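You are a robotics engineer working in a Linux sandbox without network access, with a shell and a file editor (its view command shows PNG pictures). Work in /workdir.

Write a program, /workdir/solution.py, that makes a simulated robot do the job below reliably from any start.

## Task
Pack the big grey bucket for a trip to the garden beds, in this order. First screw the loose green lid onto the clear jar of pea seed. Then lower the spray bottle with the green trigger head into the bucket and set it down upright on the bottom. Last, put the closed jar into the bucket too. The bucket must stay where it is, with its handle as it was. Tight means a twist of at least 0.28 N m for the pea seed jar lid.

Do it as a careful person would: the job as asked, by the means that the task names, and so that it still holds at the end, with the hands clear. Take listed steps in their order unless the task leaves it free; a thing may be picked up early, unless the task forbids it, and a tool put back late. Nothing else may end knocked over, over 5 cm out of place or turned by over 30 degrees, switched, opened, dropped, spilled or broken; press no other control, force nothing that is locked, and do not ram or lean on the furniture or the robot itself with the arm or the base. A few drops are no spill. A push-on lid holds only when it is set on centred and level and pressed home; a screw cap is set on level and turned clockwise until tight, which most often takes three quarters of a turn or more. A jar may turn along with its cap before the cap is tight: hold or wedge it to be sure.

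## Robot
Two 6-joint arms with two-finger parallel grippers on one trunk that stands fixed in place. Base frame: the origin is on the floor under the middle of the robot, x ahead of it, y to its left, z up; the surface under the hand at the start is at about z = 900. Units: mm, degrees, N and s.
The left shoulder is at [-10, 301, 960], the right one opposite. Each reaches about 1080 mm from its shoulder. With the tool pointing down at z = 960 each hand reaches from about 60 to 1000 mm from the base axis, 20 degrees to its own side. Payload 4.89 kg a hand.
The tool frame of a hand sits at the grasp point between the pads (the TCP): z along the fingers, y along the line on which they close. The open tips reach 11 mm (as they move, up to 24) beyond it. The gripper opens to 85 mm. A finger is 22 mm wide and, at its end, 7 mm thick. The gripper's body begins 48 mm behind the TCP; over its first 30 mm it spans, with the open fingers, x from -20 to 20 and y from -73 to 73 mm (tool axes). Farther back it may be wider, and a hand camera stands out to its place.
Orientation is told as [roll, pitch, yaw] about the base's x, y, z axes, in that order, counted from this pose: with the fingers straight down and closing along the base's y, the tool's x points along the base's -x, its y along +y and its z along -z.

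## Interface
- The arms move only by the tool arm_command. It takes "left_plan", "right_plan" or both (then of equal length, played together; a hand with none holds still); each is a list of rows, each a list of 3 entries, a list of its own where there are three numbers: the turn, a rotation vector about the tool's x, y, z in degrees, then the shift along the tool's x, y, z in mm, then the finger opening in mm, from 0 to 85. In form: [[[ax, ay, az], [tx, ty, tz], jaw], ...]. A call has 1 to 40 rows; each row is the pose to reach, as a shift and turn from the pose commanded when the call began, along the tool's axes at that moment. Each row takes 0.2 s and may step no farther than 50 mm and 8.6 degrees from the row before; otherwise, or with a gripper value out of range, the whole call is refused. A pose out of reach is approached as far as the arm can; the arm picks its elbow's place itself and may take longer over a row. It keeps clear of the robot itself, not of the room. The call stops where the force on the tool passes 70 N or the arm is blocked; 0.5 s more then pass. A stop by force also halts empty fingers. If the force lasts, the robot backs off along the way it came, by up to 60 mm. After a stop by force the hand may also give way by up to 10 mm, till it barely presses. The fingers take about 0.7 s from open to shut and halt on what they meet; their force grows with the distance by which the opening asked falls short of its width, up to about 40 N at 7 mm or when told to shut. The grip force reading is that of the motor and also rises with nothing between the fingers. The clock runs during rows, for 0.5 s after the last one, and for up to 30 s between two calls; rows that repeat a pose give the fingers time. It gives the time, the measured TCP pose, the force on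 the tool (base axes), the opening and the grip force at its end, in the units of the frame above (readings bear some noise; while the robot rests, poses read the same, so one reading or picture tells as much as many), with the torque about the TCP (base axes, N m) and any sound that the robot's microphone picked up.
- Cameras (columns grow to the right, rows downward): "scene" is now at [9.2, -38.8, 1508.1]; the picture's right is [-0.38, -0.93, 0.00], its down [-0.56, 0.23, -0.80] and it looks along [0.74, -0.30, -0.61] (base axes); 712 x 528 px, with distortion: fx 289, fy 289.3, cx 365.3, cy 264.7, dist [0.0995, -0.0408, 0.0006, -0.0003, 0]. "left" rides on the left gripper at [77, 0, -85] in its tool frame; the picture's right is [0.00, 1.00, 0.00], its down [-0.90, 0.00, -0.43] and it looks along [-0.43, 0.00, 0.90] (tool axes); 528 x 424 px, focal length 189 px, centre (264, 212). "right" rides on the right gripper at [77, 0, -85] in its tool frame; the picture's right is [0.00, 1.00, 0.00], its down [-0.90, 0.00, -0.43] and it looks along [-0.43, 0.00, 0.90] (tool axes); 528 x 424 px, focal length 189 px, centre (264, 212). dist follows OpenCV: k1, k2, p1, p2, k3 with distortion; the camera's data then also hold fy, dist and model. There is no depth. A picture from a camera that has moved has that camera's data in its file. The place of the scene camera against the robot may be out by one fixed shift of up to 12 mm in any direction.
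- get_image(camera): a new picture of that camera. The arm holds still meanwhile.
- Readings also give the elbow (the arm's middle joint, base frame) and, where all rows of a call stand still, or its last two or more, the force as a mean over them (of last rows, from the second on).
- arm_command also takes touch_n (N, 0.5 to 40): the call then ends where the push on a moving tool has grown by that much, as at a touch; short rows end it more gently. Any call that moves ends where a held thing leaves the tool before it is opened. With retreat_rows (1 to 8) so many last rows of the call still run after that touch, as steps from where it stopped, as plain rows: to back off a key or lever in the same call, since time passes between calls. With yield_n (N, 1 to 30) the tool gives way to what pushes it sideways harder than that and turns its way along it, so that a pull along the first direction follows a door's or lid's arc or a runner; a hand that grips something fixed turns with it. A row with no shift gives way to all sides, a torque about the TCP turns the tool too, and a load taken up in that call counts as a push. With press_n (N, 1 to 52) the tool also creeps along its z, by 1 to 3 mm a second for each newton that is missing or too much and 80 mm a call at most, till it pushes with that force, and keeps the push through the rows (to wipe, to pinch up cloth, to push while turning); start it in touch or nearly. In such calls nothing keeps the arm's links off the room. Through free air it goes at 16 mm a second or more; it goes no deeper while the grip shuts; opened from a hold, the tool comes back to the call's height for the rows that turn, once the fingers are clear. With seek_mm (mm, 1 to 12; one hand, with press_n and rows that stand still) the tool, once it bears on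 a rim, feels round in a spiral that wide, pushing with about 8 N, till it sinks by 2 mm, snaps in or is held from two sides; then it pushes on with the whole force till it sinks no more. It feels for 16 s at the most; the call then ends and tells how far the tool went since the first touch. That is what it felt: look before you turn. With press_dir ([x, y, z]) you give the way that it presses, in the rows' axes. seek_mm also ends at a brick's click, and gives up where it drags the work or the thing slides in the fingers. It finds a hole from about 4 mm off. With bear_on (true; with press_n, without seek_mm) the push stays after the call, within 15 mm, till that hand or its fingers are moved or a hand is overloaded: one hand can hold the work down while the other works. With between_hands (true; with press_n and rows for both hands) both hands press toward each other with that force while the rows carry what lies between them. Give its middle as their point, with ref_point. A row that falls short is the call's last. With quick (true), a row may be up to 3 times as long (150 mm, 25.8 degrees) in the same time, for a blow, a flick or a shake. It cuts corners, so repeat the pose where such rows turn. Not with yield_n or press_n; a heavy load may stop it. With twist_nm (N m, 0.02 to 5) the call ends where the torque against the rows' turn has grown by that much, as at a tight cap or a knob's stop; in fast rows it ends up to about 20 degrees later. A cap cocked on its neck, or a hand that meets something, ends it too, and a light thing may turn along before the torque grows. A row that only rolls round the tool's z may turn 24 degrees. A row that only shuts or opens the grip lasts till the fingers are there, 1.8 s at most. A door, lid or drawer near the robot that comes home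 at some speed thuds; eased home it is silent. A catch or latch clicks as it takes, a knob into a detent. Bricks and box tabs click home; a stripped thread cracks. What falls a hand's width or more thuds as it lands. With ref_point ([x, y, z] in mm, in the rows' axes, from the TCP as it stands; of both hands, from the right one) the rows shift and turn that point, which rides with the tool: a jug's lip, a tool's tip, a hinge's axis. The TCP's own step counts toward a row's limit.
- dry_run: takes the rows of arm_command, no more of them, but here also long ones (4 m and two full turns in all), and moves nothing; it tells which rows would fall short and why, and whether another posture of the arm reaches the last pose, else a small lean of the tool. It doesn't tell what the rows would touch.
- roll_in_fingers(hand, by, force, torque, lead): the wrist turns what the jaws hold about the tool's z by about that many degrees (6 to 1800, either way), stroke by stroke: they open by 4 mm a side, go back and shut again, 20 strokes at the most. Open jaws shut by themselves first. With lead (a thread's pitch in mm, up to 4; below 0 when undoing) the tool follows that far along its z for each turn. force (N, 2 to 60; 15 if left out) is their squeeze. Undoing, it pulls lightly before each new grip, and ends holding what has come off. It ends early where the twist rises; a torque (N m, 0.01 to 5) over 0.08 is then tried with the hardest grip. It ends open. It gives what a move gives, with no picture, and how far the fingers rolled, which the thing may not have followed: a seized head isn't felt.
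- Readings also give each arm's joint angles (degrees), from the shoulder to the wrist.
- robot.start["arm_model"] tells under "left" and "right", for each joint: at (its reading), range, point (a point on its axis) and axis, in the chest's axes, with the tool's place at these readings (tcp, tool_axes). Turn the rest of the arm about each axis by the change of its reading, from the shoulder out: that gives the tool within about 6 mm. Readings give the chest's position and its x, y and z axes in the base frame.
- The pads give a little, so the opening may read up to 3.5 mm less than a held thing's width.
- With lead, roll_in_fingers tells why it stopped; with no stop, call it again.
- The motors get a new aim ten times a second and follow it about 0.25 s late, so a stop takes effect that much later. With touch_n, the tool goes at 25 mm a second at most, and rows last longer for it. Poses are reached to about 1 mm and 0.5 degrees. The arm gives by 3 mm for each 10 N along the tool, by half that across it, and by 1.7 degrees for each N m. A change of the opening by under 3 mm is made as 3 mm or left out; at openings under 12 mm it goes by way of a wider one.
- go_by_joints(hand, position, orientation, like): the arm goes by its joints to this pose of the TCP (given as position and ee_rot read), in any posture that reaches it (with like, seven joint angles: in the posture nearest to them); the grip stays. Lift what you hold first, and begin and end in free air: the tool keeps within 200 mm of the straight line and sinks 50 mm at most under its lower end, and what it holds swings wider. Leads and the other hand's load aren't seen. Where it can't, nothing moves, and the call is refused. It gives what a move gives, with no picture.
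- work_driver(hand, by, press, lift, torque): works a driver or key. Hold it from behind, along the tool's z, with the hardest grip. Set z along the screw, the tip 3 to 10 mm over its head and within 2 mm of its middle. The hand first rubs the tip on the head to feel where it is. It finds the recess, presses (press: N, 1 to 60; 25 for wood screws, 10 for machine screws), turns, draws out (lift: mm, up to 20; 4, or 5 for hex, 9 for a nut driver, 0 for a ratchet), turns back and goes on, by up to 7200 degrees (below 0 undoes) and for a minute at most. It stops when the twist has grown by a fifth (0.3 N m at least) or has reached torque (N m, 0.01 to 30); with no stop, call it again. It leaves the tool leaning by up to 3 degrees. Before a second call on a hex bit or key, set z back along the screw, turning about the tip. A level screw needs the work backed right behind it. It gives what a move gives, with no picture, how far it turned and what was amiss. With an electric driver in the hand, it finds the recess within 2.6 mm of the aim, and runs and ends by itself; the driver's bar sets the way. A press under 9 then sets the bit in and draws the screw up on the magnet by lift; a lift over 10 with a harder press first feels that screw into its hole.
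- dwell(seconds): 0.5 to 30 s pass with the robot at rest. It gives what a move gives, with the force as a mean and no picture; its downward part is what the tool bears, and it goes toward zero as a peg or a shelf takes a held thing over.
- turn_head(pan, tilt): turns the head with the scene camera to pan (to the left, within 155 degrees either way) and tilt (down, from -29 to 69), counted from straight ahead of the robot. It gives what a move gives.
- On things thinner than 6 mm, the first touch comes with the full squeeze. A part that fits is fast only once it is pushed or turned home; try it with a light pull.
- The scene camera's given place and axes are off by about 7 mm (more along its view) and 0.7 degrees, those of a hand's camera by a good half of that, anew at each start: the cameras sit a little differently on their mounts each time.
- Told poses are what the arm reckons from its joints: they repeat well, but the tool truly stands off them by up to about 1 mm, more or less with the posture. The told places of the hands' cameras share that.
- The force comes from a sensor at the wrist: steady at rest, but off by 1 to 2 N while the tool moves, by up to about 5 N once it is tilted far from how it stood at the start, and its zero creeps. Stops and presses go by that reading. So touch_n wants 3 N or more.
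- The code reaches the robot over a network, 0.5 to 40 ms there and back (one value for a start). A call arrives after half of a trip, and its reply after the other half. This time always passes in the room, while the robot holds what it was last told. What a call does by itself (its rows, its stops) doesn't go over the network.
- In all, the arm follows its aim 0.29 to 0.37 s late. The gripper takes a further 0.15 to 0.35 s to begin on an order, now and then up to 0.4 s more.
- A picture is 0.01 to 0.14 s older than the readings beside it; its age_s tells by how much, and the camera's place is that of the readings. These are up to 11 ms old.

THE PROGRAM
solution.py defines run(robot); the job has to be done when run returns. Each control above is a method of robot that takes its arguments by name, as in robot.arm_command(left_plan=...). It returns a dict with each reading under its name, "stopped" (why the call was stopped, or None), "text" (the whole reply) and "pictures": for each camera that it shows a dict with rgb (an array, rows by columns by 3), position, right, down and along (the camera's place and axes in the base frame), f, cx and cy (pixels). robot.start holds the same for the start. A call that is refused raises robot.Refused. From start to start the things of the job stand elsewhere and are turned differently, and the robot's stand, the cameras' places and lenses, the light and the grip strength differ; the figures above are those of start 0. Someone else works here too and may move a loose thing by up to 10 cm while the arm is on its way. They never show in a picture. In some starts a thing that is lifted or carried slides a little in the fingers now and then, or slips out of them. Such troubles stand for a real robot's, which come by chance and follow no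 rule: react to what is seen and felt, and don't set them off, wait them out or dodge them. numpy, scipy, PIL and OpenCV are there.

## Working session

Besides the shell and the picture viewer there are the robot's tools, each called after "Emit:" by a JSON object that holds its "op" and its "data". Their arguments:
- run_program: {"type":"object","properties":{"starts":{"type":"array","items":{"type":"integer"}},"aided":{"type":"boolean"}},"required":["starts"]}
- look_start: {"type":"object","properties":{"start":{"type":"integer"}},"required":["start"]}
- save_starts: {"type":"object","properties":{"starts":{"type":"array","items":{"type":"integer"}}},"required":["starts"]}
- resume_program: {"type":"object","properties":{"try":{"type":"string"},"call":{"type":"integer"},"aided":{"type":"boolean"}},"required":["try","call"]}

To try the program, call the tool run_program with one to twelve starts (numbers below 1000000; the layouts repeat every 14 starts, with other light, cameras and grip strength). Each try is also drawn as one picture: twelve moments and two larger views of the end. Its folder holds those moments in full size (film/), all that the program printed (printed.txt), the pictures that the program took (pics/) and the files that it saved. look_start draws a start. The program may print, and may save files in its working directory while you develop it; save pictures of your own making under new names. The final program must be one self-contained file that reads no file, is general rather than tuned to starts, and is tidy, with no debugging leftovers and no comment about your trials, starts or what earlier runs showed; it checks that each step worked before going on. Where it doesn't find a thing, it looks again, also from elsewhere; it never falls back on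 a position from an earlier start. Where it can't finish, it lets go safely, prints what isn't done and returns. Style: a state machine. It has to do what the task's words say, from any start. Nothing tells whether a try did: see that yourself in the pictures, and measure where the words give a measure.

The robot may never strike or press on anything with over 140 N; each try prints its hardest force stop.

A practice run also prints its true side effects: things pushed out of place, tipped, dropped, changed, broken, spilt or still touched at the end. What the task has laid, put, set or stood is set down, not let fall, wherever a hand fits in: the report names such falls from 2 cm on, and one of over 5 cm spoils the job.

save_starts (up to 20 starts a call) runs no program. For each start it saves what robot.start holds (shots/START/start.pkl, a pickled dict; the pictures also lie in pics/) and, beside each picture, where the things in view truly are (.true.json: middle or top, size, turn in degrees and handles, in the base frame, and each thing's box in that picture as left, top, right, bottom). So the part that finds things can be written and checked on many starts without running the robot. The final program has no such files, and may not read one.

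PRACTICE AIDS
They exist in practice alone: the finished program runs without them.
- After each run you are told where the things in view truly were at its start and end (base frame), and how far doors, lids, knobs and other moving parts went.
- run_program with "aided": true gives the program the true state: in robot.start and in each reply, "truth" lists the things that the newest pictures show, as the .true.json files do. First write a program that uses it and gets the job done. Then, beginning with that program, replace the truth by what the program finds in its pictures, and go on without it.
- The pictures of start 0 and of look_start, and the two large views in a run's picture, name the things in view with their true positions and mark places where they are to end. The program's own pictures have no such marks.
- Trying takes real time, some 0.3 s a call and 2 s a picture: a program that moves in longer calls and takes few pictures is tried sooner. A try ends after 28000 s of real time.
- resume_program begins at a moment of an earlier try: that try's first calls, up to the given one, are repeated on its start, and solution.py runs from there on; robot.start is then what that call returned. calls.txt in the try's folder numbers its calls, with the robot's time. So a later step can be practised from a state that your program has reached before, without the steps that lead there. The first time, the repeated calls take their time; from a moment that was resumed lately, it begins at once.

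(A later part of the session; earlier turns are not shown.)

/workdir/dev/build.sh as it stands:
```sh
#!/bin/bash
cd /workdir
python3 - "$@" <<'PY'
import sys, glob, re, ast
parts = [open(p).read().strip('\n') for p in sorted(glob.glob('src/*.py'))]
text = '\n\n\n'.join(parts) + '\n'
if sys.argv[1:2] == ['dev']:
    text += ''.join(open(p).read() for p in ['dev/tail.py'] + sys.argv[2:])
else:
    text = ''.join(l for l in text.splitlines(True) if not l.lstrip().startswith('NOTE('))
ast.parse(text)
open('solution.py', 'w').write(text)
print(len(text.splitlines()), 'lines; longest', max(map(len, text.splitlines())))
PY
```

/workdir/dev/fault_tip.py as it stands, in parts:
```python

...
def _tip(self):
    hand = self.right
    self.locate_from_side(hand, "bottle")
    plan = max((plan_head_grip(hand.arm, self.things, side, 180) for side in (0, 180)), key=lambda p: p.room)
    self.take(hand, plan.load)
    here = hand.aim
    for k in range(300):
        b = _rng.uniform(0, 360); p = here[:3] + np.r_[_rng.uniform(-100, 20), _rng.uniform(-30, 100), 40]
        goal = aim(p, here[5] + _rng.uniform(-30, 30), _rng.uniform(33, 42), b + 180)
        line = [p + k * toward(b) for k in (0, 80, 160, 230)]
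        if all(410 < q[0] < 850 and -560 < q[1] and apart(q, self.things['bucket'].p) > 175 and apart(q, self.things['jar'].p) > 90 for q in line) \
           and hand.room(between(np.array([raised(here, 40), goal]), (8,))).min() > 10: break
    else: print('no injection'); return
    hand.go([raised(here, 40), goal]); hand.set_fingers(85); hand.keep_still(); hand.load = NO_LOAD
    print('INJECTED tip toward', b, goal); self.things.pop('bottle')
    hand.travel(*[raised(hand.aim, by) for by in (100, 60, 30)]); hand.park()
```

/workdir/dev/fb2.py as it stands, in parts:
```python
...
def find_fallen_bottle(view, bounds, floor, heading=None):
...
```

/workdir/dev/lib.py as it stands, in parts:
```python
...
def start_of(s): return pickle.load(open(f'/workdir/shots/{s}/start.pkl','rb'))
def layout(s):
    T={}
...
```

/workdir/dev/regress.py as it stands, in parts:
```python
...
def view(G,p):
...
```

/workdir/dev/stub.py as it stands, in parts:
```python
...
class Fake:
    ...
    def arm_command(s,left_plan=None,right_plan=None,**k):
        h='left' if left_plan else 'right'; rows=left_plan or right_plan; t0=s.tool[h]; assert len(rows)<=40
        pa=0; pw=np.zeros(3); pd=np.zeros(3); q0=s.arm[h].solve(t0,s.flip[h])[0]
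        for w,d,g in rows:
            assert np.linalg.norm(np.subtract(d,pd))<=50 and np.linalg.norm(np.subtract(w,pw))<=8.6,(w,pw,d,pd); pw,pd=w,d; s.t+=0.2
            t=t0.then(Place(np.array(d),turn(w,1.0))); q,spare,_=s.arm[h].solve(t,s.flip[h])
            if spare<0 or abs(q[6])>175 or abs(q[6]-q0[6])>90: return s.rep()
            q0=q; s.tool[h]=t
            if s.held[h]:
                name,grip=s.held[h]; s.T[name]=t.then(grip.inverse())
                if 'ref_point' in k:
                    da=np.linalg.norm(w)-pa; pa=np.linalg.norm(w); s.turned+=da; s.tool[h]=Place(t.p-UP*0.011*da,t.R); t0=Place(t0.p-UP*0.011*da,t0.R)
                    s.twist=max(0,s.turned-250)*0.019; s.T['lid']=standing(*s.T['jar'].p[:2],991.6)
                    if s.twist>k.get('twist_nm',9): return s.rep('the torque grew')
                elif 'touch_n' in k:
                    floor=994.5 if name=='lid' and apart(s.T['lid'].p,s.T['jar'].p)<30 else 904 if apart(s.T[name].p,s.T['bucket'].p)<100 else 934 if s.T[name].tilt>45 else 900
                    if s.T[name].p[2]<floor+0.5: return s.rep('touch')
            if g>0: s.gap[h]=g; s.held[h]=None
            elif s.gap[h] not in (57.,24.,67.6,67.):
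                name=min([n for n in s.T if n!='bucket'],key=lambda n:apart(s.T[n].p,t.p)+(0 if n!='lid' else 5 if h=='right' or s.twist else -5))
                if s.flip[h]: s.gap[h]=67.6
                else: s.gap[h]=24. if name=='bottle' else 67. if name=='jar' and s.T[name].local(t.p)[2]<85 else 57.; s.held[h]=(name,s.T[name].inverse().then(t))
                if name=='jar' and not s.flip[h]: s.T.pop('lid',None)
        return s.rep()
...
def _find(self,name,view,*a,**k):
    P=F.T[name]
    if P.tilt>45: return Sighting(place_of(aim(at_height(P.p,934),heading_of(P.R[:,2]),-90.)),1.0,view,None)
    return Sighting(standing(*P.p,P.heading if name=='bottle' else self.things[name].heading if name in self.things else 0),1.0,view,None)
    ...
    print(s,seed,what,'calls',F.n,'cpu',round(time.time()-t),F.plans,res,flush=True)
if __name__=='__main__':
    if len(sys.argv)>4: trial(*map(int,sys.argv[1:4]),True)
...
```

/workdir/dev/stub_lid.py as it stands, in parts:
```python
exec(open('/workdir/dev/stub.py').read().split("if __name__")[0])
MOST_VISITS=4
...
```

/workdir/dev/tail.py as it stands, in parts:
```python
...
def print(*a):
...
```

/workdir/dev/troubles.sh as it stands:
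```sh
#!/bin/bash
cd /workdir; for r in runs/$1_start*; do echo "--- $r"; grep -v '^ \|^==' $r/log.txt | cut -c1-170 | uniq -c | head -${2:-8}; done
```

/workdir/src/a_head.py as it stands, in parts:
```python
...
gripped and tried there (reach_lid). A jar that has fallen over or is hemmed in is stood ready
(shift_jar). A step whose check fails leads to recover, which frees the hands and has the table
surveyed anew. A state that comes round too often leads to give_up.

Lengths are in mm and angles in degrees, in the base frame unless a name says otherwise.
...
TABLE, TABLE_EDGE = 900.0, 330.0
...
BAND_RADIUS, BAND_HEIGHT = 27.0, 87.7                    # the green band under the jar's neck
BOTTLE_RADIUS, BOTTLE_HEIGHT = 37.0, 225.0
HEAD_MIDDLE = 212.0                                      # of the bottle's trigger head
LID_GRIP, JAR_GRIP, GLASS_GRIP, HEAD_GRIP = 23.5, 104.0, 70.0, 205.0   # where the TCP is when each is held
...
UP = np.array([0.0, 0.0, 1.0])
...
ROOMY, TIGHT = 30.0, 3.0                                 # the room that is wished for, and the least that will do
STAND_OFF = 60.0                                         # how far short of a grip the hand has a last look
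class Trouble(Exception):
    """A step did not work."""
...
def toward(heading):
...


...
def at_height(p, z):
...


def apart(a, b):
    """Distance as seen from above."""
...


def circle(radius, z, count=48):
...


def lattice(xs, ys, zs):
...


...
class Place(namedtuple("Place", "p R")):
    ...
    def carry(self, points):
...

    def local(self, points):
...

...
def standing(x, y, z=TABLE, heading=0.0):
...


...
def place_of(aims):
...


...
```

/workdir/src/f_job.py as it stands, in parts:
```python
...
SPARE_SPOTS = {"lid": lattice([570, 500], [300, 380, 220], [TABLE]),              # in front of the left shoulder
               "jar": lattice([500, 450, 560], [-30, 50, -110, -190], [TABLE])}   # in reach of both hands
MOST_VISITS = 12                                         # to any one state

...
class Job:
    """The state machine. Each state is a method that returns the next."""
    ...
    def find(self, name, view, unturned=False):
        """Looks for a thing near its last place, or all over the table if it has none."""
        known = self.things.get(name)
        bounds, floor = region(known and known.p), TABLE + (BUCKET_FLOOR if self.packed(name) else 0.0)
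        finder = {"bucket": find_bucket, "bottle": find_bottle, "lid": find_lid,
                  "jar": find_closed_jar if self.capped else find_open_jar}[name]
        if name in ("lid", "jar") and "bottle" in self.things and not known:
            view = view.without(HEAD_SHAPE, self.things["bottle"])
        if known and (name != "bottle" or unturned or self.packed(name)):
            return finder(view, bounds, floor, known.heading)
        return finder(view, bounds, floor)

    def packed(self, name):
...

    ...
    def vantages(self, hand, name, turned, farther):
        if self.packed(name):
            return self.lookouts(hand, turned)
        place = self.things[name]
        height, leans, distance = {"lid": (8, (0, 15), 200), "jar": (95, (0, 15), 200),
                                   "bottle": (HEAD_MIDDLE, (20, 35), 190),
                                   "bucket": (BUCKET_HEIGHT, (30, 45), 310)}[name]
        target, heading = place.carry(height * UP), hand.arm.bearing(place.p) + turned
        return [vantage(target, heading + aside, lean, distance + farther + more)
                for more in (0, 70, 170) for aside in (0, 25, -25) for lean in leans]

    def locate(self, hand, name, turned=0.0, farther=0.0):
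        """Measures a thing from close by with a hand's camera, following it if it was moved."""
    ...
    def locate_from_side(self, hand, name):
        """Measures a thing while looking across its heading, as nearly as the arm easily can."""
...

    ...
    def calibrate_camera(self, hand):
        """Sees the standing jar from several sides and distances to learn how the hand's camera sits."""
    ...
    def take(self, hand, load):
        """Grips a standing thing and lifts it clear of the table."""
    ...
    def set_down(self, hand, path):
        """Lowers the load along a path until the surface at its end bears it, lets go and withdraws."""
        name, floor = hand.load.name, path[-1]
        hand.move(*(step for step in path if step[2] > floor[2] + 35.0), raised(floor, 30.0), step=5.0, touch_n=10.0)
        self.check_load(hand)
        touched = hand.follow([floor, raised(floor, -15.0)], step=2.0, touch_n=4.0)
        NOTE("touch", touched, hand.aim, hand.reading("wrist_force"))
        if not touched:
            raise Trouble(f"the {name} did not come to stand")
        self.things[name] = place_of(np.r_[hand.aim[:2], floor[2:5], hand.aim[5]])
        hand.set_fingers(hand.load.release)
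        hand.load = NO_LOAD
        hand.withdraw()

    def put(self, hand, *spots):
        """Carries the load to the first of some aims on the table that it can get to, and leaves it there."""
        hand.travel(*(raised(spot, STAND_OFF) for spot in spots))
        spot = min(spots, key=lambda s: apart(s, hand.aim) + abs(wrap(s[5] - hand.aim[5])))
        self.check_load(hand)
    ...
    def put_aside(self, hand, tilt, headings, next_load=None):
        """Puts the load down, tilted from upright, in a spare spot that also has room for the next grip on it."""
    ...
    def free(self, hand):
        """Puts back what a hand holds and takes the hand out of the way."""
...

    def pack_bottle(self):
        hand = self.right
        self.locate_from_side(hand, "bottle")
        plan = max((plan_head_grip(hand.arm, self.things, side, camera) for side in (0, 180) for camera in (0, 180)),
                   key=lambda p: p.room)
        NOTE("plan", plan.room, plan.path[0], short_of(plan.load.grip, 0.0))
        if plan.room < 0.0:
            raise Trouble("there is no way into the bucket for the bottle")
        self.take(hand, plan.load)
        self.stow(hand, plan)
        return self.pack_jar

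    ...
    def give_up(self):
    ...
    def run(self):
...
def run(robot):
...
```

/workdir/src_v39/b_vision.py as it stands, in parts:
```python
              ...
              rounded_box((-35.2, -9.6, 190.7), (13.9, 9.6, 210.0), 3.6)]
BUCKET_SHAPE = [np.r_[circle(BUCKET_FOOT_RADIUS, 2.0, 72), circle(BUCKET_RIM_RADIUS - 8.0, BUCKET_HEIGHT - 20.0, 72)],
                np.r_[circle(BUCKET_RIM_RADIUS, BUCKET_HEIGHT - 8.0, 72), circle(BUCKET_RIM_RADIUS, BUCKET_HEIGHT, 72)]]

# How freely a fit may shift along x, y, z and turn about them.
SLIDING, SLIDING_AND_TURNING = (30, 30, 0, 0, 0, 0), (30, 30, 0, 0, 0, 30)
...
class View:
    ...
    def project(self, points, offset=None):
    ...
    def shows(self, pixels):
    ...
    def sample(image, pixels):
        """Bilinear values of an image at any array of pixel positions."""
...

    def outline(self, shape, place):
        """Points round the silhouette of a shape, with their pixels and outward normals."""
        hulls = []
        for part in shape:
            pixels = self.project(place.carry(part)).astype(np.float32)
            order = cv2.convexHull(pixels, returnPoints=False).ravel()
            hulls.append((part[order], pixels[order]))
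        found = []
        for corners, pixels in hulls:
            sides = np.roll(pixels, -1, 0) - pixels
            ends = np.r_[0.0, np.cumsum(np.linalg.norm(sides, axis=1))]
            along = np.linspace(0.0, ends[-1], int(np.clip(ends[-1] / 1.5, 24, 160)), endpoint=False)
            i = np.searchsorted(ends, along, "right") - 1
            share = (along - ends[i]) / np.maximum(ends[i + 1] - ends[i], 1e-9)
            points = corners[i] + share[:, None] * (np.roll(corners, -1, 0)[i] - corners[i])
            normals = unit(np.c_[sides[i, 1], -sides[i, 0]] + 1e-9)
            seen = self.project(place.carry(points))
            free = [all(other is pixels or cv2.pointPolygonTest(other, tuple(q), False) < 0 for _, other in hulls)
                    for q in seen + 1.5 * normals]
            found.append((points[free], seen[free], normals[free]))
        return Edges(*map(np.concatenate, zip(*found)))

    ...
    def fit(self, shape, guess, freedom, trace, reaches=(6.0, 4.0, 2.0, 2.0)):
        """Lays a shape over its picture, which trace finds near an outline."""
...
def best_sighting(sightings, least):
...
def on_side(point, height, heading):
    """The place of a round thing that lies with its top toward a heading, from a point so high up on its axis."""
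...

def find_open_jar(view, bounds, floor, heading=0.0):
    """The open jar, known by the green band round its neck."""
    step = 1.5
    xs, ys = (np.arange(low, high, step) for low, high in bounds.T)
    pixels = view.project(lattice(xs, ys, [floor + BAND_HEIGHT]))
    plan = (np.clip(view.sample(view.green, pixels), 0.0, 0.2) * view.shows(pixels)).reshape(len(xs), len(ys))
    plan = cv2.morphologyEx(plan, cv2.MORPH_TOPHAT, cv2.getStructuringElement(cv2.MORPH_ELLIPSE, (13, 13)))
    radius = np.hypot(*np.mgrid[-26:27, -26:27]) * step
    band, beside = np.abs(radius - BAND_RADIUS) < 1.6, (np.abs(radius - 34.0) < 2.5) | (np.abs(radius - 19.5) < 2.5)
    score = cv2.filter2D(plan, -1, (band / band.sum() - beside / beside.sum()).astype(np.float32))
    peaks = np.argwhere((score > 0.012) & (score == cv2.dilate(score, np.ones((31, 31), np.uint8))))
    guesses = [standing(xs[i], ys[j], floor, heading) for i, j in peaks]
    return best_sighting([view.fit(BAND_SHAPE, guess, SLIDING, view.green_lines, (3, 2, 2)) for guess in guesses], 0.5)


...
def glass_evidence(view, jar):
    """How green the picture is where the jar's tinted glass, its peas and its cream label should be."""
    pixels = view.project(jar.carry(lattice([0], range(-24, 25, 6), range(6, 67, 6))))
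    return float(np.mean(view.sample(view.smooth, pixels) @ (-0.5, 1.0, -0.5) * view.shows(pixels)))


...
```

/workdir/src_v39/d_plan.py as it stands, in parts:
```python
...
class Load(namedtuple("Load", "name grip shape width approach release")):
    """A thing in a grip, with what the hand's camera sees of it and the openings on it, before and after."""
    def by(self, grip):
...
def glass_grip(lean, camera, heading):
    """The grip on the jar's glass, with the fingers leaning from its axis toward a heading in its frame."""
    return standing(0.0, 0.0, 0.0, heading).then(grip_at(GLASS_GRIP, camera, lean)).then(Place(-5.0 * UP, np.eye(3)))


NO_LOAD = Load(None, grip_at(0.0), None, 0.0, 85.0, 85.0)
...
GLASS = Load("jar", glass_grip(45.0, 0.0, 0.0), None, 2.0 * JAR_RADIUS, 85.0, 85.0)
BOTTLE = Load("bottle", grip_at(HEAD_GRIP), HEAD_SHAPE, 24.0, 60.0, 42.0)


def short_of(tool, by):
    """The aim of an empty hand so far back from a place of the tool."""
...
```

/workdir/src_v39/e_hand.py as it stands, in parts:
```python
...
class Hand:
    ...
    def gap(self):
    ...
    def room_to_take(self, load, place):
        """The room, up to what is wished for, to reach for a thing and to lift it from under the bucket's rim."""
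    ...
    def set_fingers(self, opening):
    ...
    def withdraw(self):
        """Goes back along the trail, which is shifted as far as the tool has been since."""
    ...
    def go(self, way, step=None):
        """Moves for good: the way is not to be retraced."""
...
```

```bash
cd /workdir && python3 - <<'E'
def rep(p, old, new):
    s=open(p).read(); assert s.count(old)==1,(p,old,s.count(old)); open(p,'w').write(s.replace(old,new))
rep('src/a_head.py','''HEAD_MIDDLE = 212.0 ''','''BOTTLE_PROFILE = [(0.0, 36.0), (112.0, 36.0), (134.0, 29.0), (156.0, 14.0)]   # heights and radii of its tinted body
HEAD_MIDDLE = 212.0 ''')
rep('src/a_head.py','''(shift_jar). A step whose check fails leads to recover, which frees the hands and has the table
surveyed anew. A state that comes round too often leads to give_up.
''','''(shift_jar), and so is a fallen bottle (stand_bottle). A step whose check fails leads to recover,
which frees the hands and has the table surveyed anew. A state that comes round too often leads
to give_up.
''')
b='src/b_vision.py'
rep(b,'''BUCKET_SHAPE = [''','''BODY_SHAPE = [np.concatenate([circle(radius, z) for z, radius in BOTTLE_PROFILE])]
BUCKET_SHAPE = [''')
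rep(b,'''# How freely a fit''','''TINT = np.array([-0.5, 1.0, -0.5], np.float32)           # weighs red, green and blue to show the faintest green

# How freely a fit''')
rep(b,'''    def outline(self, shape, place):
''','''    def from_above(self, image, bounds, z, step):
        """A map of what an image shows at height z, with a value every step mm from the lower bounds on."""
        xs, ys = (np.arange(low, high, step) for low, high in bounds.T)
        pixels = self.project(lattice(xs, ys, [z]))
        return (self.sample(image, pixels) * self.shows(pixels)).reshape(len(xs), len(ys))

    def outline(self, shape, place):
''')
rep(b,'''    xs, ys = (np.arange(low, high, step) for low, high in bounds.T)
    pixels = view.project(lattice(xs, ys, [floor + BAND_HEIGHT]))
    plan = (np.clip(view.sample(view.green, pixels), 0.0, 0.2) * view.shows(pixels)).reshape(len(xs), len(ys))
''','''    plan = view.from_above(view.green, bounds, floor + BAND_HEIGHT, step).clip(0.0, 0.2)
''')
rep(b,'''    guesses = [standing(xs[i], ys[j], floor, heading) for i, j in peaks]
''','''    guesses = [standing(*(bounds[0] + step * peak), floor, heading) for peak in peaks]
''')
rep(b,'''view.sample(view.smooth, pixels) @ (-0.5, 1.0, -0.5) *''','''view.sample(view.smooth, pixels) @ TINT *''')
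rep(b,'''def find_open_jar(''','''def find_fallen_bottle(view, bounds, floor):
    """The bottle on its side, known by the faint tint of its body in line with its head. Its roll is not made out."""
    step, z = 3.0, floor + BOTTLE_RADIUS
    tint = cv2.GaussianBlur(view.rgb @ TINT, (0, 0), 1.2)
    tinted = copy.copy(view)
    tinted.green = 8.0 * np.minimum(tint, 0.06 - tint).clip(-0.005, 0.02) * (np.ptp(view.smooth, axis=2) < 0.15)
    faint, green = (view.from_above(image, bounds, z, step) for image in (tinted.green, view.green.clip(0.0, 0.2)))
    offsets, matches = step * np.dstack(np.mgrid[-75:76, -75:76]), []
    for heading in range(0, 360, 5):
        along, aside = (offsets @ toward(heading + by)[:2] for by in (0, 90))
        off = np.maximum(np.abs(aside) - np.interp(along, *zip(*BOTTLE_PROFILE)), np.abs(along - 78.0) - 78.0)
        body, around, head = (mask / mask.sum() for mask in (off < -2.0, np.abs(off - 9.0) < 7.0,
                                                             np.hypot(along - HEAD_MIDDLE, aside) < 15.0))
        score = sum(cv2.filter2D(plan, -1, pattern, borderType=cv2.BORDER_CONSTANT)
                    for plan, pattern in ((faint, body - around), (green, 0.12 * head)))
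        matches.append((score.max(), heading, np.unravel_index(score.argmax(), score.shape)))
    score, heading, peak = max(matches)
    guess = on_side(at_height(bounds[0] + step * np.array(peak), z), 0.0, heading)
    sighting = tinted.fit(BODY_SHAPE, guess, SLIDING_AND_TURNING, tinted.green_edges, (8, 6, 4, 2, 2))
    return best_sighting([sighting], 0.25) if score > 0.09 else None


def find_open_jar(''')
d='src/d_plan.py'
rep(d,'''    """The grip on the jar's glass, with the fingers leaning from its axis toward a heading in its frame."""''',
'''    """The grip on the side of jar or bottle, with the fingers leaning from its axis toward a heading in its frame."""''')
rep(d,'''HEAD_SHAPE, 24.0, 60.0, 42.0)
''','''HEAD_SHAPE, 24.0, 60.0, 42.0)
FLANK = Load("bottle", glass_grip(90.0, 180.0, 0.0), None, 72.0, 85.0, 85.0)
''')
f='src/f_job.py'
rep(f,'''               "jar": lattice([500, 450, 560], [-30, 50, -110, -190], [TABLE])}   # in reach of both hands
''','''               "jar": lattice([500, 450, 560], [-30, 50, -110, -190], [TABLE]),   # in reach of both hands
               "bottle": lattice([540, 480], [-400, -320, -240], [TABLE])}        # in front of the right shoulder
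''')
rep(f,'''        if known and (name != "bottle" or unturned or self.packed(name)):
            return finder(view, bounds, floor, known.heading)
        return finder(view, bounds, floor)
''','''        keeps_heading = known and (name != "bottle" or unturned or self.packed(name))
        sighting = finder(view, bounds, floor, known.heading) if keeps_heading else finder(view, bounds, floor)
        may_lie = name == "bottle" and name in self.homes and not self.packed(name)
        if may_lie and not (sighting and sighting.support > 0.65):
            return find_fallen_bottle(view, bounds, floor) or sighting
        return sighting
''')
rep(f,'''        hand.set_fingers(hand.load.release)
        hand.load = NO_LOAD
        hand.withdraw()

    def put(''','''        hand.set_fingers(hand.load.release)
        under_head = name == "bottle" and hand.load.shape is None
        hand.load = NO_LOAD
        if under_head:
            hand.go([short_of(hand.tool, STAND_OFF)], 12.0)
        hand.withdraw()

    def put(''')
rep(f,'''    def pack_bottle(self):
        hand = self.right
        self.locate_from_side(hand, "bottle")
''','''    def stand_bottle(self):
        """Takes the fallen bottle by its body, clear of the trigger, and stands it in a spare spot."""
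        hand, bottle = self.right, self.things["bottle"]
        loads = [FLANK.by(glass_grip(lean, camera, heading))
                 for heading in (0, 20, -20) for lean, camera in ((80, 180), (70, 0))]
        load = max(loads, key=lambda load: min(hand.room_to_take(load, bottle), ROOMY / 2))
        if hand.room_to_take(load, bottle) < TIGHT:
            raise Trouble("the bottle cannot be taken as it lies")
        self.take(hand, load)
        self.put_aside(hand, 0.0, bottle.heading + np.array(sorted(range(-160, 181, 20), key=abs)), load)
        self.free(hand)
        return self.measure

    def pack_bottle(self):
        hand = self.right
        if self.locate_from_side(hand, "bottle").place.tilt > 45.0:
            return self.stand_bottle
''')
E
cat > dev/stub_bottle.py <<'E'
src=open('/workdir/dev/stub.py').read().split("if __name__")[0]
src=src.replace("else 934 if s.T[name].tilt>45","else (937 if name=='bottle' else 934) if s.T[name].tilt>45").replace("(57.,24.,67.6,67.)","(57.,24.,67.6,67.,72.)")
src=src.replace("s.gap[h]=24. if name=='bottle'","s.gap[h]=(24. if s.T[name].local(t.p)[2]>150 else 72.) if name=='bottle'").replace("at_height(P.p,934)","at_height(P.p,937 if name=='bottle' else 934)")
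src=src.replace("key=lambda n:apart(s.T[n].p,t.p)","key=lambda n:apart(s.T[n].carry(70*UP),t.p)")
exec(src)
MOST_VISITS=4
def trial(s,seed,verbose=False):
    global F,VERBOSE,print; VERBOSE=verbose
    T=layout(s); rng=np.random.default_rng(seed*100+s); p0=T['bottle'].p
    while True:
        foot=at_height(p0+rng.uniform(0,90)*toward(rng.uniform(0,360)),937); h=rng.uniform(-180,180); line=[foot+k*toward(h) for k in(0,60,120,215)]
        if all(q[0]>380 and apart(q,T['bucket'].p)>150 and apart(q,T['jar'].p)>80 for q in line): break
    T['bottle']=on_side(foot,0,h); what=f"{foot[:2]} h {h:.0f} dist {min(apart(q,T['bucket'].p) for q in line):.0f}"
    F=Fake(start_of(s),T); F.plans=[]; job=Job(F); job.capped=job.closed=True; job.calibrated={job.left,job.right}; t=time.time()
    F.said=[]; _p=print; print=lambda *a,**k: (F.said.append(' '.join(map(str,a))), verbose and _p(*a))
    info=[]; sd=job.set_down
    def set_down(hand,path): info.append((round(180-hand.load.grip.tilt),np.round(path[-1][[0,1,5]]).tolist())); return sd(hand,path)
    job.set_down=set_down; job.pack_jar=lambda: print('Done')
    job.run(); print=_p
    print(s,seed,what,info[:-1],'calls',F.n,'cpu',round(time.time()-t),' | '.join(F.said[:2]+F.said[-1:])[:250] if len(F.said)>1 or not F.said[0].startswith('Done') else 'ok',flush=True)
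if len(sys.argv)>3: trial(int(sys.argv[1]),int(sys.argv[2]),True)
else:
    for seed in range(int(sys.argv[2])):
        for s in range(int(sys.argv[1]),14,2): trial(s,seed)
E
dev/build.sh; (OMP_NUM_THREADS=1 python3 dev/stub_bottle.py 0 3 > /tmp/o0 2>&1 & OMP_NUM_THREADS=1 python3 dev/stub_bottle.py 1 3 > /tmp/o1 2>&1; wait); cat /tmp/o0 /tmp/o1
```

```text
1582 lines; longest 120
Traceback (most recent call last):
  File "/workdir/dev/stub_bottle.py", line 24, in <module>
    for s in range(int(sys.argv[1]),14,2): trial(s,seed)
                                           ~~~~~^^^^^^^^
  File "/workdir/dev/stub_bottle.py", line 19, in trial
    job.run(); print=_p
    ~~~~~~~^^
  File "/workdir/src/f_job.py", line 561, in run
    NOTE("state", state.__name__, self)
                  ^^^^^^^^^^^^^^
AttributeError: 'tuple' object has no attribute '__name__'. Did you mean: '__ne__'?
Traceback (most recent call last):
  File "/workdir/dev/stub_bottle.py", line 24, in <module>
    for s in range(int(sys.argv[1]),14,2): trial(s,seed)
                                           ~~~~~^^^^^^^^
  File "/workdir/dev/stub_bottle.py", line 19, in trial
    job.run(); print=_p
    ~~~~~~~^^
  File "/workdir/src/f_job.py", line 561, in run
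    NOTE("state", state.__name__, self)
                  ^^^^^^^^^^^^^^
AttributeError: 'tuple' object has no attribute '__name__'. Did you mean: '__ne__'?
```

```bash
cd /workdir && sed -i "s/job.pack_jar=lambda: print('Done')/job.pack_jar=lambda: F.said.append('Done')/" dev/stub_bottle.py; (OMP_NUM_THREADS=1 python3 dev/stub_bottle.py 0 3 > /tmp/o0 2>&1 & OMP_NUM_THREADS=1 python3 dev/stub_bottle.py 1 3 > /tmp/o1 2>&1; wait); cat /tmp/o0 /tmp/o1
```

```text
0 0 [ 838.1 -420.1] h -165 dist 305 [(80, [540.0, -400.0, -185.0])] calls 70 cpu 8 ok
2 0 [ 608.2 -240.7] h 113 dist 247 [(80, [540.0, -400.0, 113.0])] calls 70 cpu 8 ok
4 0 [ 678.1 -583.6] h 171 dist 480 [(80, [540.0, -400.0, 171.0])] calls 67 cpu 9 ok
6 0 [ 481.6 -230. ] h -47 dist 375 [(80, [540.0, -400.0, -147.0])] calls 69 cpu 9 ok
8 0 [ 681.6 -412.8] h -65 dist 396 [(80, [540.0, -400.0, -165.0])] calls 68 cpu 8 ok
10 0 [ 539.5 -401.6] h -27 dist 499 [(70, [540.0, -400.0, -27.0])] calls 67 cpu 8 ok
12 0 [ 652.3 -504.6] h -112 dist 488 [(80, [540.0, -400.0, -172.0])] calls 68 cpu 9 ok
0 1 [ 783.5 -519.8] h -76 dist 403 [(80, [540.0, -400.0, -176.0])] calls 70 cpu 9 ok
2 1 [ 602.9 -270.6] h 117 dist 260 [(80, [540.0, -400.0, 117.0])] calls 73 cpu 8 ok
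4 1 [ 735.9 -648.2] h -102 dist 536 [(80, [540.0, -400.0, -182.0])] calls 68 cpu 9 ok
6 1 [ 594.  -248.1] h -136 dist 315 [(80, [540.0, -400.0, -156.0])] calls 67 cpu 9 ok
8 1 [ 600.4 -467.3] h -138 dist 482 [(80, [540.0, -400.0, -158.0])] calls 64 cpu 9 ok
10 1 [ 422.2 -356.1] h 77 dist 335 [(80, [540.0, -400.0, 77.0])] calls 68 cpu 9 ok
12 1 [ 636.8 -505.9] h 108 dist 350 [(80, [540.0, -400.0, 108.0])] calls 68 cpu 9 ok
0 2 [ 815.2 -526.9] h -169 dist 410 [(80, [540.0, -400.0, -189.0])] calls 68 cpu 8 ok
2 2 [ 586.  -252.3] h 114 dist 271 [(80, [540.0, -400.0, 114.0])] calls 73 cpu 9 ok
4 2 [ 781.1 -622.3] h 43 dist 396 [(80, [540.0, -400.0, 83.0])] calls 70 cpu 9 ok
6 2 [ 557.3 -329. ] h 46 dist 201 [(80, [540.0, -400.0, 86.0])] calls 71 cpu 10 ok
8 2 [ 616.7 -488.6] h -105 dist 493 [(80, [540.0, -400.0, -165.0])] calls 66 cpu 9 ok
10 2 [ 479.4 -409. ] h -31 dist 533 [(80, [540.0, -400.0, -151.0])] calls 70 cpu 9 ok
12 2 [ 616.6 -447.7] h -6 dist 425 [(70, [540.0, -400.0, -26.0])] calls 69 cpu 9 ok
1 0 [ 613.1 -333.4] h -128 dist 464 [(80, [540.0, -400.0, -128.0])] calls 65 cpu 8 ok
3 0 [ 686.1 -321. ] h 108 dist 155 [(80, [540.0, -400.0, 108.0])] calls 70 cpu 9 ok
5 0 [ 539.2 -415. ] h 6 dist 397 [(80, [540.0, -400.0, 86.0])] calls 72 cpu 9 ok
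7 0 [ 791.1 -500.8] h 99 dist 218 [(80, [540.0, -400.0, 99.0])] calls 67 cpu 9 ok
9 0 [ 842.7 -449.3] h 37 dist 332 [] calls 64 cpu 5 pack_bottle: the right arm has no clear way to go | pack_bottle: the right arm has no clear way to go | Not done: packing the bottle, packing the jar, the last check
11 0 [ 757.5 -439.8] h 37 dist 331 [(80, [540.0, -400.0, 77.0])] calls 69 cpu 9 ok
13 0 [ 645.5 -465.2] h 112 dist 377 [(80, [540.0, -400.0, 112.0])] calls 67 cpu 8 ok
1 1 [ 576.2 -338.2] h 65 dist 275 [(80, [540.0, -400.0, 85.0])] calls 66 cpu 9 ok
3 1 [ 689.9 -300.9] h -114 dist 235 [(80, [540.0, -400.0, -174.0])] calls 70 cpu 8 ok
5 1 [ 570.8 -350.4] h -145 dist 407 [(80, [540.0, -400.0, -165.0])] calls 69 cpu 8 ok
7 1 [ 688.4 -458.8] h 1 dist 386 [(80, [540.0, -400.0, 81.0])] calls 70 cpu 9 ok
9 1 [ 887.3 -566.6] h 90 dist 287 [(80, [540.0, -400.0, 90.0])] calls 68 cpu 9 ok
11 1 [ 775.8 -427.7] h 2 dist 354 [(80, [540.0, -400.0, 82.0])] calls 72 cpu 9 ok
13 1 [ 601.4 -398.6] h -128 dist 477 [(80, [540.0, -400.0, -148.0])] calls 66 cpu 9 ok
1 2 [ 482.4 -339.6] h -4 dist 452 [(70, [540.0, -400.0, -44.0])] calls 66 cpu 10 ok
3 2 [ 646.2 -270.4] h -149 dist 227 [(80, [540.0, -400.0, -169.0])] calls 70 cpu 10 ok
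5 2 [ 524.6 -266.4] h 116 dist 343 [(80, [540.0, -400.0, 116.0])] calls 69 cpu 9 ok
7 2 [ 721.4 -466.1] h 138 dist 334 [(80, [540.0, -400.0, 138.0])] calls 67 cpu 9 ok
9 2 [ 838.5 -538.4] h 67 dist 292 [(80, [540.0, -400.0, 87.0])] calls 69 cpu 9 ok
11 2 [ 740.2 -411.9] h -105 dist 331 [(80, [540.0, -400.0, -165.0])] calls 69 cpu 9 ok
13 2 [ 581.6 -460.1] h -34 dist 542 [(80, [540.0, -400.0, -134.0])] calls 67 cpu 9 ok
```

```bash
cd /workdir && python3 - <<'E'
def rep(p, old, new):
    s=open(p).read(); assert s.count(old)==1,(p,old,s.count(old)); open(p,'w').write(s.replace(old,new))
f='src/f_job.py'
rep(f,'lattice([540, 480], [-400, -320, -240], [TABLE])','lattice([540, 480], [-300, -220, -370], [TABLE])')
rep(f,'''"bottle": (HEAD_MIDDLE, (20, 35), 190),''','''"bottle": (HEAD_MIDDLE, (20, 35), 190) if place.tilt < 45.0 else (90, (0, 15), 250),''')
rep('dev/fault_tip.py','_rng.uniform(33, 42)','_rng.uniform(46, 56)')
rep('dev/fault_tip.py',"self.things.pop('bottle')\n","self.things['bottle'] = place_of(goal)\n")
E
cat > dev/fault_tip_run.py <<'E'

_n = [0]
def measure(self):
    hand = self.right
    if hand not in self.calibrated: self.calibrate_camera(hand)
    else: self.locate(hand, 'jar')
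    self.locate(hand, 'bucket'); self.locate(hand, 'bottle')
    if self.things['bottle'].tilt > 45: _n[0] = 9
    if _n[0] < 3:
        _n[0] += 1; _tip(self); raise Trouble('INJECTED')
    return self.pack_bottle
Job.measure = measure
def pack_jar(self): print('Bottle packed')
Job.pack_jar = pack_jar
E
(OMP_NUM_THREADS=1 python3 dev/stub_bottle.py 0 3 > /tmp/o0 2>&1 & OMP_NUM_THREADS=1 python3 dev/stub_bottle.py 1 3 > /tmp/o1 2>&1; wait); cat /tmp/o0 /tmp/o1 | grep -vc "ok$";  cat /tmp/o0 /tmp/o1 | grep -v "ok$\|80, \[540.0, -300"; dev/build.sh; dev/build.sh dev dev/fault_tip.py dev/fault_tip_run.py
```

```text
0
1582 lines; longest 120
1695 lines; longest 298
```

Emit:
{"op": "run_program", "data": {"starts": [14,15,16,18,19,21,22,24], "aided": true}}

```text
start 14: the program ran to its end; ended at 725 s after 360 calls; force stops 0; side effects: none; picture: runs/041_start14/film.png
truly, at the start (base frame, mm): pea seed jar middle [421.0, -9.0, 951.0], turned -154.0 degrees; plant mister middle [838.0, -470.0, 1012.0], turned -44.0 degrees; bucket middle [801.0, -117.0, 1032.0], turned -8.0 degrees
truly, at the end (base frame, mm): pea seed jar middle [421.0, -9.0, 951.0], turned -154.0 degrees; plant mister middle [797.0, -71.0, 1016.0], turned -133.0 degrees; bucket middle [801.0, -117.0, 1032.0], turned -8.0 degrees; bucket handle middle [782.0, -249.0, 1138.0], turned to 93.0 degrees (shut 93.0, open -93.0); plant mister trigger middle [818.0, -48.0, 1082.0], turned to -0.0 degrees (shut 0.0, open 20.0)
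truly, parts that move: bucket handle turns from 93 (shut) to -93 (open) degrees: 93 at the start, 93 to 93 on the way, 93 at the end; plant mister trigger turns from 0 (shut) to 20 (open) degrees: -0 at the start, -0 to -0 on the way, -0 at the end

start 15: the program ran to its end; ended at 485 s after 271 calls; force stops 0; side effects: mister was dropped, not set down; picture: runs/041_start15/film.png
truly, at the start (base frame, mm): pea seed jar middle [413.0, -43.0, 951.0], turned -114.0 degrees; plant mister middle [567.0, -329.0, 1012.0], turned 77.0 degrees; bucket middle [834.0, 75.0, 1032.0], turned -1.0 degrees; plant mister trigger middle [560.0, -360.0, 1078.0], turned to -0.0 degrees (shut 0.0, open 20.0)
truly, at the end (base frame, mm): pea seed jar middle [413.0, -43.0, 951.0], turned -114.0 degrees; plant mister middle [547.0, -413.0, 938.0], turned 101.0 degrees; bucket middle [834.0, 75.0, 1032.0], turned -1.0 degrees; plant mister trigger middle [559.0, -480.0, 913.0], turned to -0.0 degrees (shut 0.0, open 20.0)
truly, parts that move: plant mister trigger turns from 0 (shut) to 20 (open) degrees: -0 at the start, -0 to -0 on the way, -0 at the end; bucket handle turns from 93 (shut) to -93 (open) degrees: 93 at the start, 93 to 93 on the way, 93 at the end

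start 16: the program ran to its end; ended at 714 s after 340 calls; force stops 0; side effects: mister on the floor; mister was dropped, not set down; picture: runs/041_start16/film.png
truly, at the start (base frame, mm): pea seed jar middle [637.0, 13.0, 951.0], turned -99.0 degrees; plant mister middle [617.0, -273.0, 1012.0], turned 100.0 degrees; bucket middle [850.0, -191.0, 1032.0], turned -90.0 degrees; plant mister trigger middle [622.0, -304.0, 1078.0], turned to -0.0 degrees (shut 0.0, open 20.0); bucket handle middle [717.0, -191.0, 1138.0], turned to 93.0 degrees (shut 93.0, open -93.0)
truly, at the end (base frame, mm): pea seed jar middle [637.0, 13.0, 951.0], turned -99.0 degrees; plant mister middle [187.0, -262.0, 38.0], turned -13.0 degrees; bucket middle [850.0, -191.0, 1032.0], turned -90.0 degrees
truly, parts that move: plant mister trigger turns from 0 (shut) to 20 (open) degrees: -0 at the start, -0 to -0 on the way, -0 at the end; bucket handle turns from 93 (shut) to -93 (open) degrees: 93 at the start, 93 to 93 on the way, 93 at the end; wand valve turns from 0 (shut) to 90 (open) degrees: -0 at the start, -0 to -0 on the way, -0 at the end

start 18: the program ran to its end; ended at 493 s after 265 calls; force stops 0; side effects: mister was dropped, not set down; picture: runs/041_start18/film.png
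truly, at the start (base frame, mm): pea seed jar middle [400.0, -33.0, 951.0], turned -38.0 degrees; plant mister middle [760.0, -568.0, 1012.0], turned -74.0 degrees; bucket middle [779.0, -114.0, 1032.0], turned 166.0 degrees
truly, at the end (base frame, mm): pea seed jar middle [400.0, -33.0, 951.0], turned -38.0 degrees; plant mister middle [496.0, -584.0, 938.0], turned 77.0 degrees; bucket middle [779.0, -114.0, 1032.0], turned 166.0 degrees; plant mister trigger middle [425.0, -599.0, 943.0], turned to -0.0 degrees (shut 0.0, open 20.0)
truly, parts that move: plant mister trigger turns from 0 (shut) to 20 (open) degrees: -0 at the start, -0 to -0 on the way, -0 at the end; bucket handle turns from 93 (shut) to -93 (open) degrees: 93 at the start, 93 to 93 on the way, 93 at the end; wand valve turns from 0 (shut) to 90 (open) degrees: -0 at the start, -0 to -0 on the way, -0 at the end

start 19: the program ran to its end; ended at 245 s after 116 calls; force stops 0; side effects: mister is still touched; picture: runs/041_start19/film.png
truly, at the start (base frame, mm): pea seed jar middle [557.0, 127.0, 951.0], turned -76.0 degrees; plant mister middle [517.0, -338.0, 1012.0], turned -111.0 degrees; bucket middle [774.0, 2.0, 1032.0], turned 0.0 degrees; plant mister trigger middle [528.0, -308.0, 1078.0], turned to -0.0 degrees (shut 0.0, open 20.0)
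truly, at the end (base frame, mm): pea seed jar middle [557.0, 127.0, 951.0], turned -76.0 degrees; plant mister middle [631.0, -337.0, 1000.0], turned -117.0 degrees; bucket middle [774.0, 2.0, 1032.0], turned 0.0 degrees; plant mister trigger middle [687.0, -337.0, 1048.0], turned to -0.0 degrees (shut 0.0, open 20.0); bucket handle middle [773.0, -131.0, 1138.0], turned to 93.0 degrees (shut 93.0, open -93.0)
truly, parts that move: plant mister trigger turns from 0 (shut) to 20 (open) degrees: -0 at the start, -0 to -0 on the way, -0 at the end; bucket handle turns from 93 (shut) to -93 (open) degrees: 93 at the start, 93 to 93 on the way, 93 at the end

start 21: the program ran to its end; ended at 493 s after 261 calls; force stops 0; side effects: none; picture: runs/041_start21/film.png
truly, at the start (base frame, mm): pea seed jar middle [540.0, -66.0, 951.0], turned 50.0 degrees; plant mister middle [737.0, -463.0, 1012.0], turned -23.0 degrees; bucket middle [782.0, -72.0, 1032.0], turned -94.0 degrees; bucket handle middle [650.0, -62.0, 1138.0], turned to 93.0 degrees (shut 93.0, open -93.0)
truly, at the end (base frame, mm): pea seed jar middle [540.0, -66.0, 951.0], turned 50.0 degrees; plant mister middle [593.0, -241.0, 945.0], turned 22.0 degrees; bucket middle [782.0, -72.0, 1032.0], turned -94.0 degrees
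truly, parts that move: bucket handle turns from 93 (shut) to -93 (open) degrees: 93 at the start, 93 to 93 on the way, 93 at the end; plant mister trigger turns from 0 (shut) to 20 (open) degrees: -0 at the start, -0 to -0 on the way, -0 at the end

start 22: the program ran to its end; ended at 124 s after 56 calls; force stops 0; side effects: mister is still touched; picture: runs/041_start22/film.png
truly, at the start (base frame, mm): pea seed jar middle [388.0, -61.0, 951.0], turned 116.0 degrees; plant mister middle [659.0, -403.0, 1012.0], turned -132.0 degrees; bucket middle [841.0, -50.0, 1032.0], turned -90.0 degrees; bucket handle middle [708.0, -50.0, 1138.0], turned to 93.0 degrees (shut 93.0, open -93.0)
truly, at the end (base frame, mm): pea seed jar middle [388.0, -61.0, 951.0], turned 116.0 degrees; plant mister middle [539.0, -349.0, 1007.0], turned -118.0 degrees; bucket middle [841.0, -50.0, 1032.0], turned -90.0 degrees; plant mister trigger middle [519.0, -297.0, 1054.0], turned to -0.0 degrees (shut 0.0, open 20.0); bucket handle middle [708.0, -50.0, 1138.0], turned to 93.0 degrees (shut 93.0, open -93.0)
truly, parts that move: bucket handle turns from 93 (shut) to -93 (open) degrees: 93 at the start, 93 to 93 on the way, 93 at the end; plant mister trigger turns from 0 (shut) to 20 (open) degrees: -0 at the start, -0 to -0 on the way, -0 at the end

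start 24: the program ran to its end; ended at 577 s after 314 calls; force stops 0; side effects: none; picture: runs/041_start24/film.png
truly, at the start (base frame, mm): pea seed jar middle [452.0, -11.0, 951.0], turned 100.0 degrees; plant mister middle [514.0, -344.0, 1012.0], turned -146.0 degrees; bucket middle [739.0, 56.0, 1032.0], turned -83.0 degrees; bucket handle middle [607.0, 40.0, 1138.0], turned to 93.0 degrees (shut 93.0, open -93.0); plant mister trigger middle [540.0, -327.0, 1078.0], turned to -0.0 degrees (shut 0.0, open 20.0)
truly, at the end (base frame, mm): pea seed jar middle [452.0, -11.0, 951.0], turned 100.0 degrees; plant mister middle [577.0, -298.0, 939.0], turned -88.0 degrees; bucket middle [739.0, 56.0, 1032.0], turned -83.0 degrees
truly, parts that move: bucket handle turns from 93 (shut) to -93 (open) degrees: 93 at the start, 93 to 93 on the way, 93 at the end; plant mister trigger turns from 0 (shut) to 20 (open) degrees: -0 at the start, -0 to -0 on the way, -0 at the end
```

```bash
cd /workdir && dev/troubles.sh 041 12; for s in 21 24; do echo "=== $s"; awk '/stand_bottle/{f=1} f' runs/041_start$s/log.txt | head -30 | cut -c1-220; done
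```

```text
--- runs/041_start14
      1 INJECTED tip toward 208.28739357123018 [ 835.  -384.6  966.2   26.5  -49.3  137.4]
      1 measure: INJECTED
      1 stand_bottle: the bottle cannot be taken as it lies
      1 pack_bottle: not to be seen: bottle
      1 measure: not to be seen: bottle
      1 stand_bottle: the bottle cannot be taken as it lies
      3 pack_bottle: not to be seen: bottle
      1 stand_bottle: the bottle cannot be taken as it lies
      1 pack_bottle: the bottle slid in the fingers as it was lifted
      1 Bottle packed
--- runs/041_start15
      1 INJECTED tip toward 287.3745119258606 [ 510.9 -270.   965.5   53.1   16.6  -76.9]
      1 measure: INJECTED
      3 pack_bottle: not to be seen: bottle
      5 measure: not to be seen: bottle
      2 pack_bottle: not to be seen: bottle
      1 measure: not to be seen: bottle
      1 Not done: screwing the lid on, packing the bottle, packing the jar, the last check
--- runs/041_start16
      1 INJECTED tip toward 251.4131326530737 [ 524.5 -179.   964.4   46.6  -15.7  -85.1]
      1 measure: INJECTED
      3 survey: not to be seen: bottle
      1 measure: the right arm has no clear way to go
      4 survey: not to be seen: bottle
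      1 measure: not to be seen: bottle
      2 survey: not to be seen: bottle
      1 Not done: screwing the lid on, packing the bottle, packing the jar, the last check
--- runs/041_start18
      1 INJECTED tip toward 173.0794542037776 [ 673.  -479.7  964.    -6.2  -51.2  113.9]
      1 measure: INJECTED
      2 measure: not to be seen: bottle
      1 pack_bottle: not to be seen: bottle
      1 measure: not to be seen: bottle
      1 pack_bottle: not to be seen: bottle
      6 measure: not to be seen: bottle
      1 Not done: screwing the lid on, packing the bottle, packing the jar, the last check
--- runs/041_start19
      1 measure: the right arm was stopped: it fell short of its path
      1 recover: the right arm was stopped: it fell short of its path
      1 measure: the bottle slid in the fingers as it was lifted
      1 INJECTED tip toward 329.34907837007205 [ 531.2 -285.8  964.6   27.3   46.1   68.1]
      1 measure: the right arm has no clear way to go
      9 recover: the right arm has no clear way to go
      1 give_up: the right arm has no clear way to go
      1 Not done: screwing the lid on, packing the bottle, packing the jar, the last check
--- runs/041_start21
      1 INJECTED tip toward 128.50997581148374 [ 658.4 -394.9  963.   -41.1  -32.7  163.8]
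      1 measure: INJECTED
     11 measure: not to be seen: bottle
      1 Not done: screwing the lid on, packing the bottle, packing the jar, the last check
--- runs/041_start22
      1 INJECTED tip toward 144.6955662684231 [ 610.  -410.   966.1  -28.6  -40.4   62.4]
      1 measure: the right arm has no clear way to go
     12 recover: the right arm has no clear way to go
      1 give_up: the right arm has no clear way to go
      1 Not done: screwing the lid on, packing the bottle, packing the jar, the last check
--- runs/041_start24
      1 INJECTED tip toward 359.9688096040221 [ 426.3 -306.4  965.5    0.    48.3   62.5]
      1 measure: INJECTED
     11 stand_bottle: the bottle is not where it was
      1 Not done: screwing the lid on, packing the bottle, packing the jar, the last check
=== 21
=== 24
== stand_bottle #55 t=118.2
   [17] bottle [ 587.8 -306.6 -177.5] LYING sup 0.46 err [10.4  1.4 90.5]
stand_bottle: the bottle is not where it was
== recover #58 t=123.8
== survey #62 t=132.0
   [18] bottle [ 468.7 -317.1    2.7] LYING sup 0.84 err [-108.6   -9.1  -89.3]
   [18] jar [450.1  -9.9   0. ] sup 1.00 err [-1.9  1.1  0. ]
   [18] lid [547. 284.   0.] sup 0.94 err [-3.  4.  0.]
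== measure #64 t=133.0
   [19] jar [452.3 -10.3   0. ] sup 1.00 err [0.3 0.7 0. ]
   [20] bucket [737.9  53.1   0. ] sup 0.68 err [-1.1 -2.9  0. ]
   [21] bottle [ 464.7 -310.9    2.1] LYING sup 0.82 err [-112.6   -2.9  -89.9]
== pack_bottle #72 t=148.8
   [22] bottle [ 595.6 -306.  -177.6] LYING sup 0.34 err [18.2  2.  90.4]
   [23] bottle [ 464.9 -311.3    2.1] LYING sup 0.66 err [-112.4   -3.3  -89.9]
   [24] bottle [ 465.3 -310.8    2. ] LYING sup 0.78 err [-112.    -2.9  -90. ]
== stand_bottle #80 t=162.5
   [25] bottle [ 584.4 -307.  -177.7] LYING sup 0.49 err [ 7.   1.  90.3]
stand_bottle: the bottle is not where it was
== recover #83 t=167.9
== survey #87 t=176.1
   [26] bottle [ 468.5 -316.     1.7] LYING sup 0.84 err [-108.8   -8.   -90.3]
   [26] jar [450.1  -9.9   0. ] sup 1.00 err [-1.9  1.1  0. ]
   [26] lid [547.1 284.    0. ] sup 0.96 err [-2.9  4.   0. ]
== measure #89 t=177.1
   [27] jar [452.1 -10.4   0. ] sup 1.00 err [0.1 0.6 0. ]
   [28] bucket [737.7  53.2   0. ] sup 0.69 err [-1.3 -2.8  0. ]
   [29] bottle [ 464.6 -311.2    2.2] LYING sup 0.81 err [-112.7   -3.2  -89.8]
== pack_bottle #97 t=192.7
   [30] bottle [ 596.3 -306.5 -178.2] LYING sup 0.29 err [18.9  1.5 89.8]
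```

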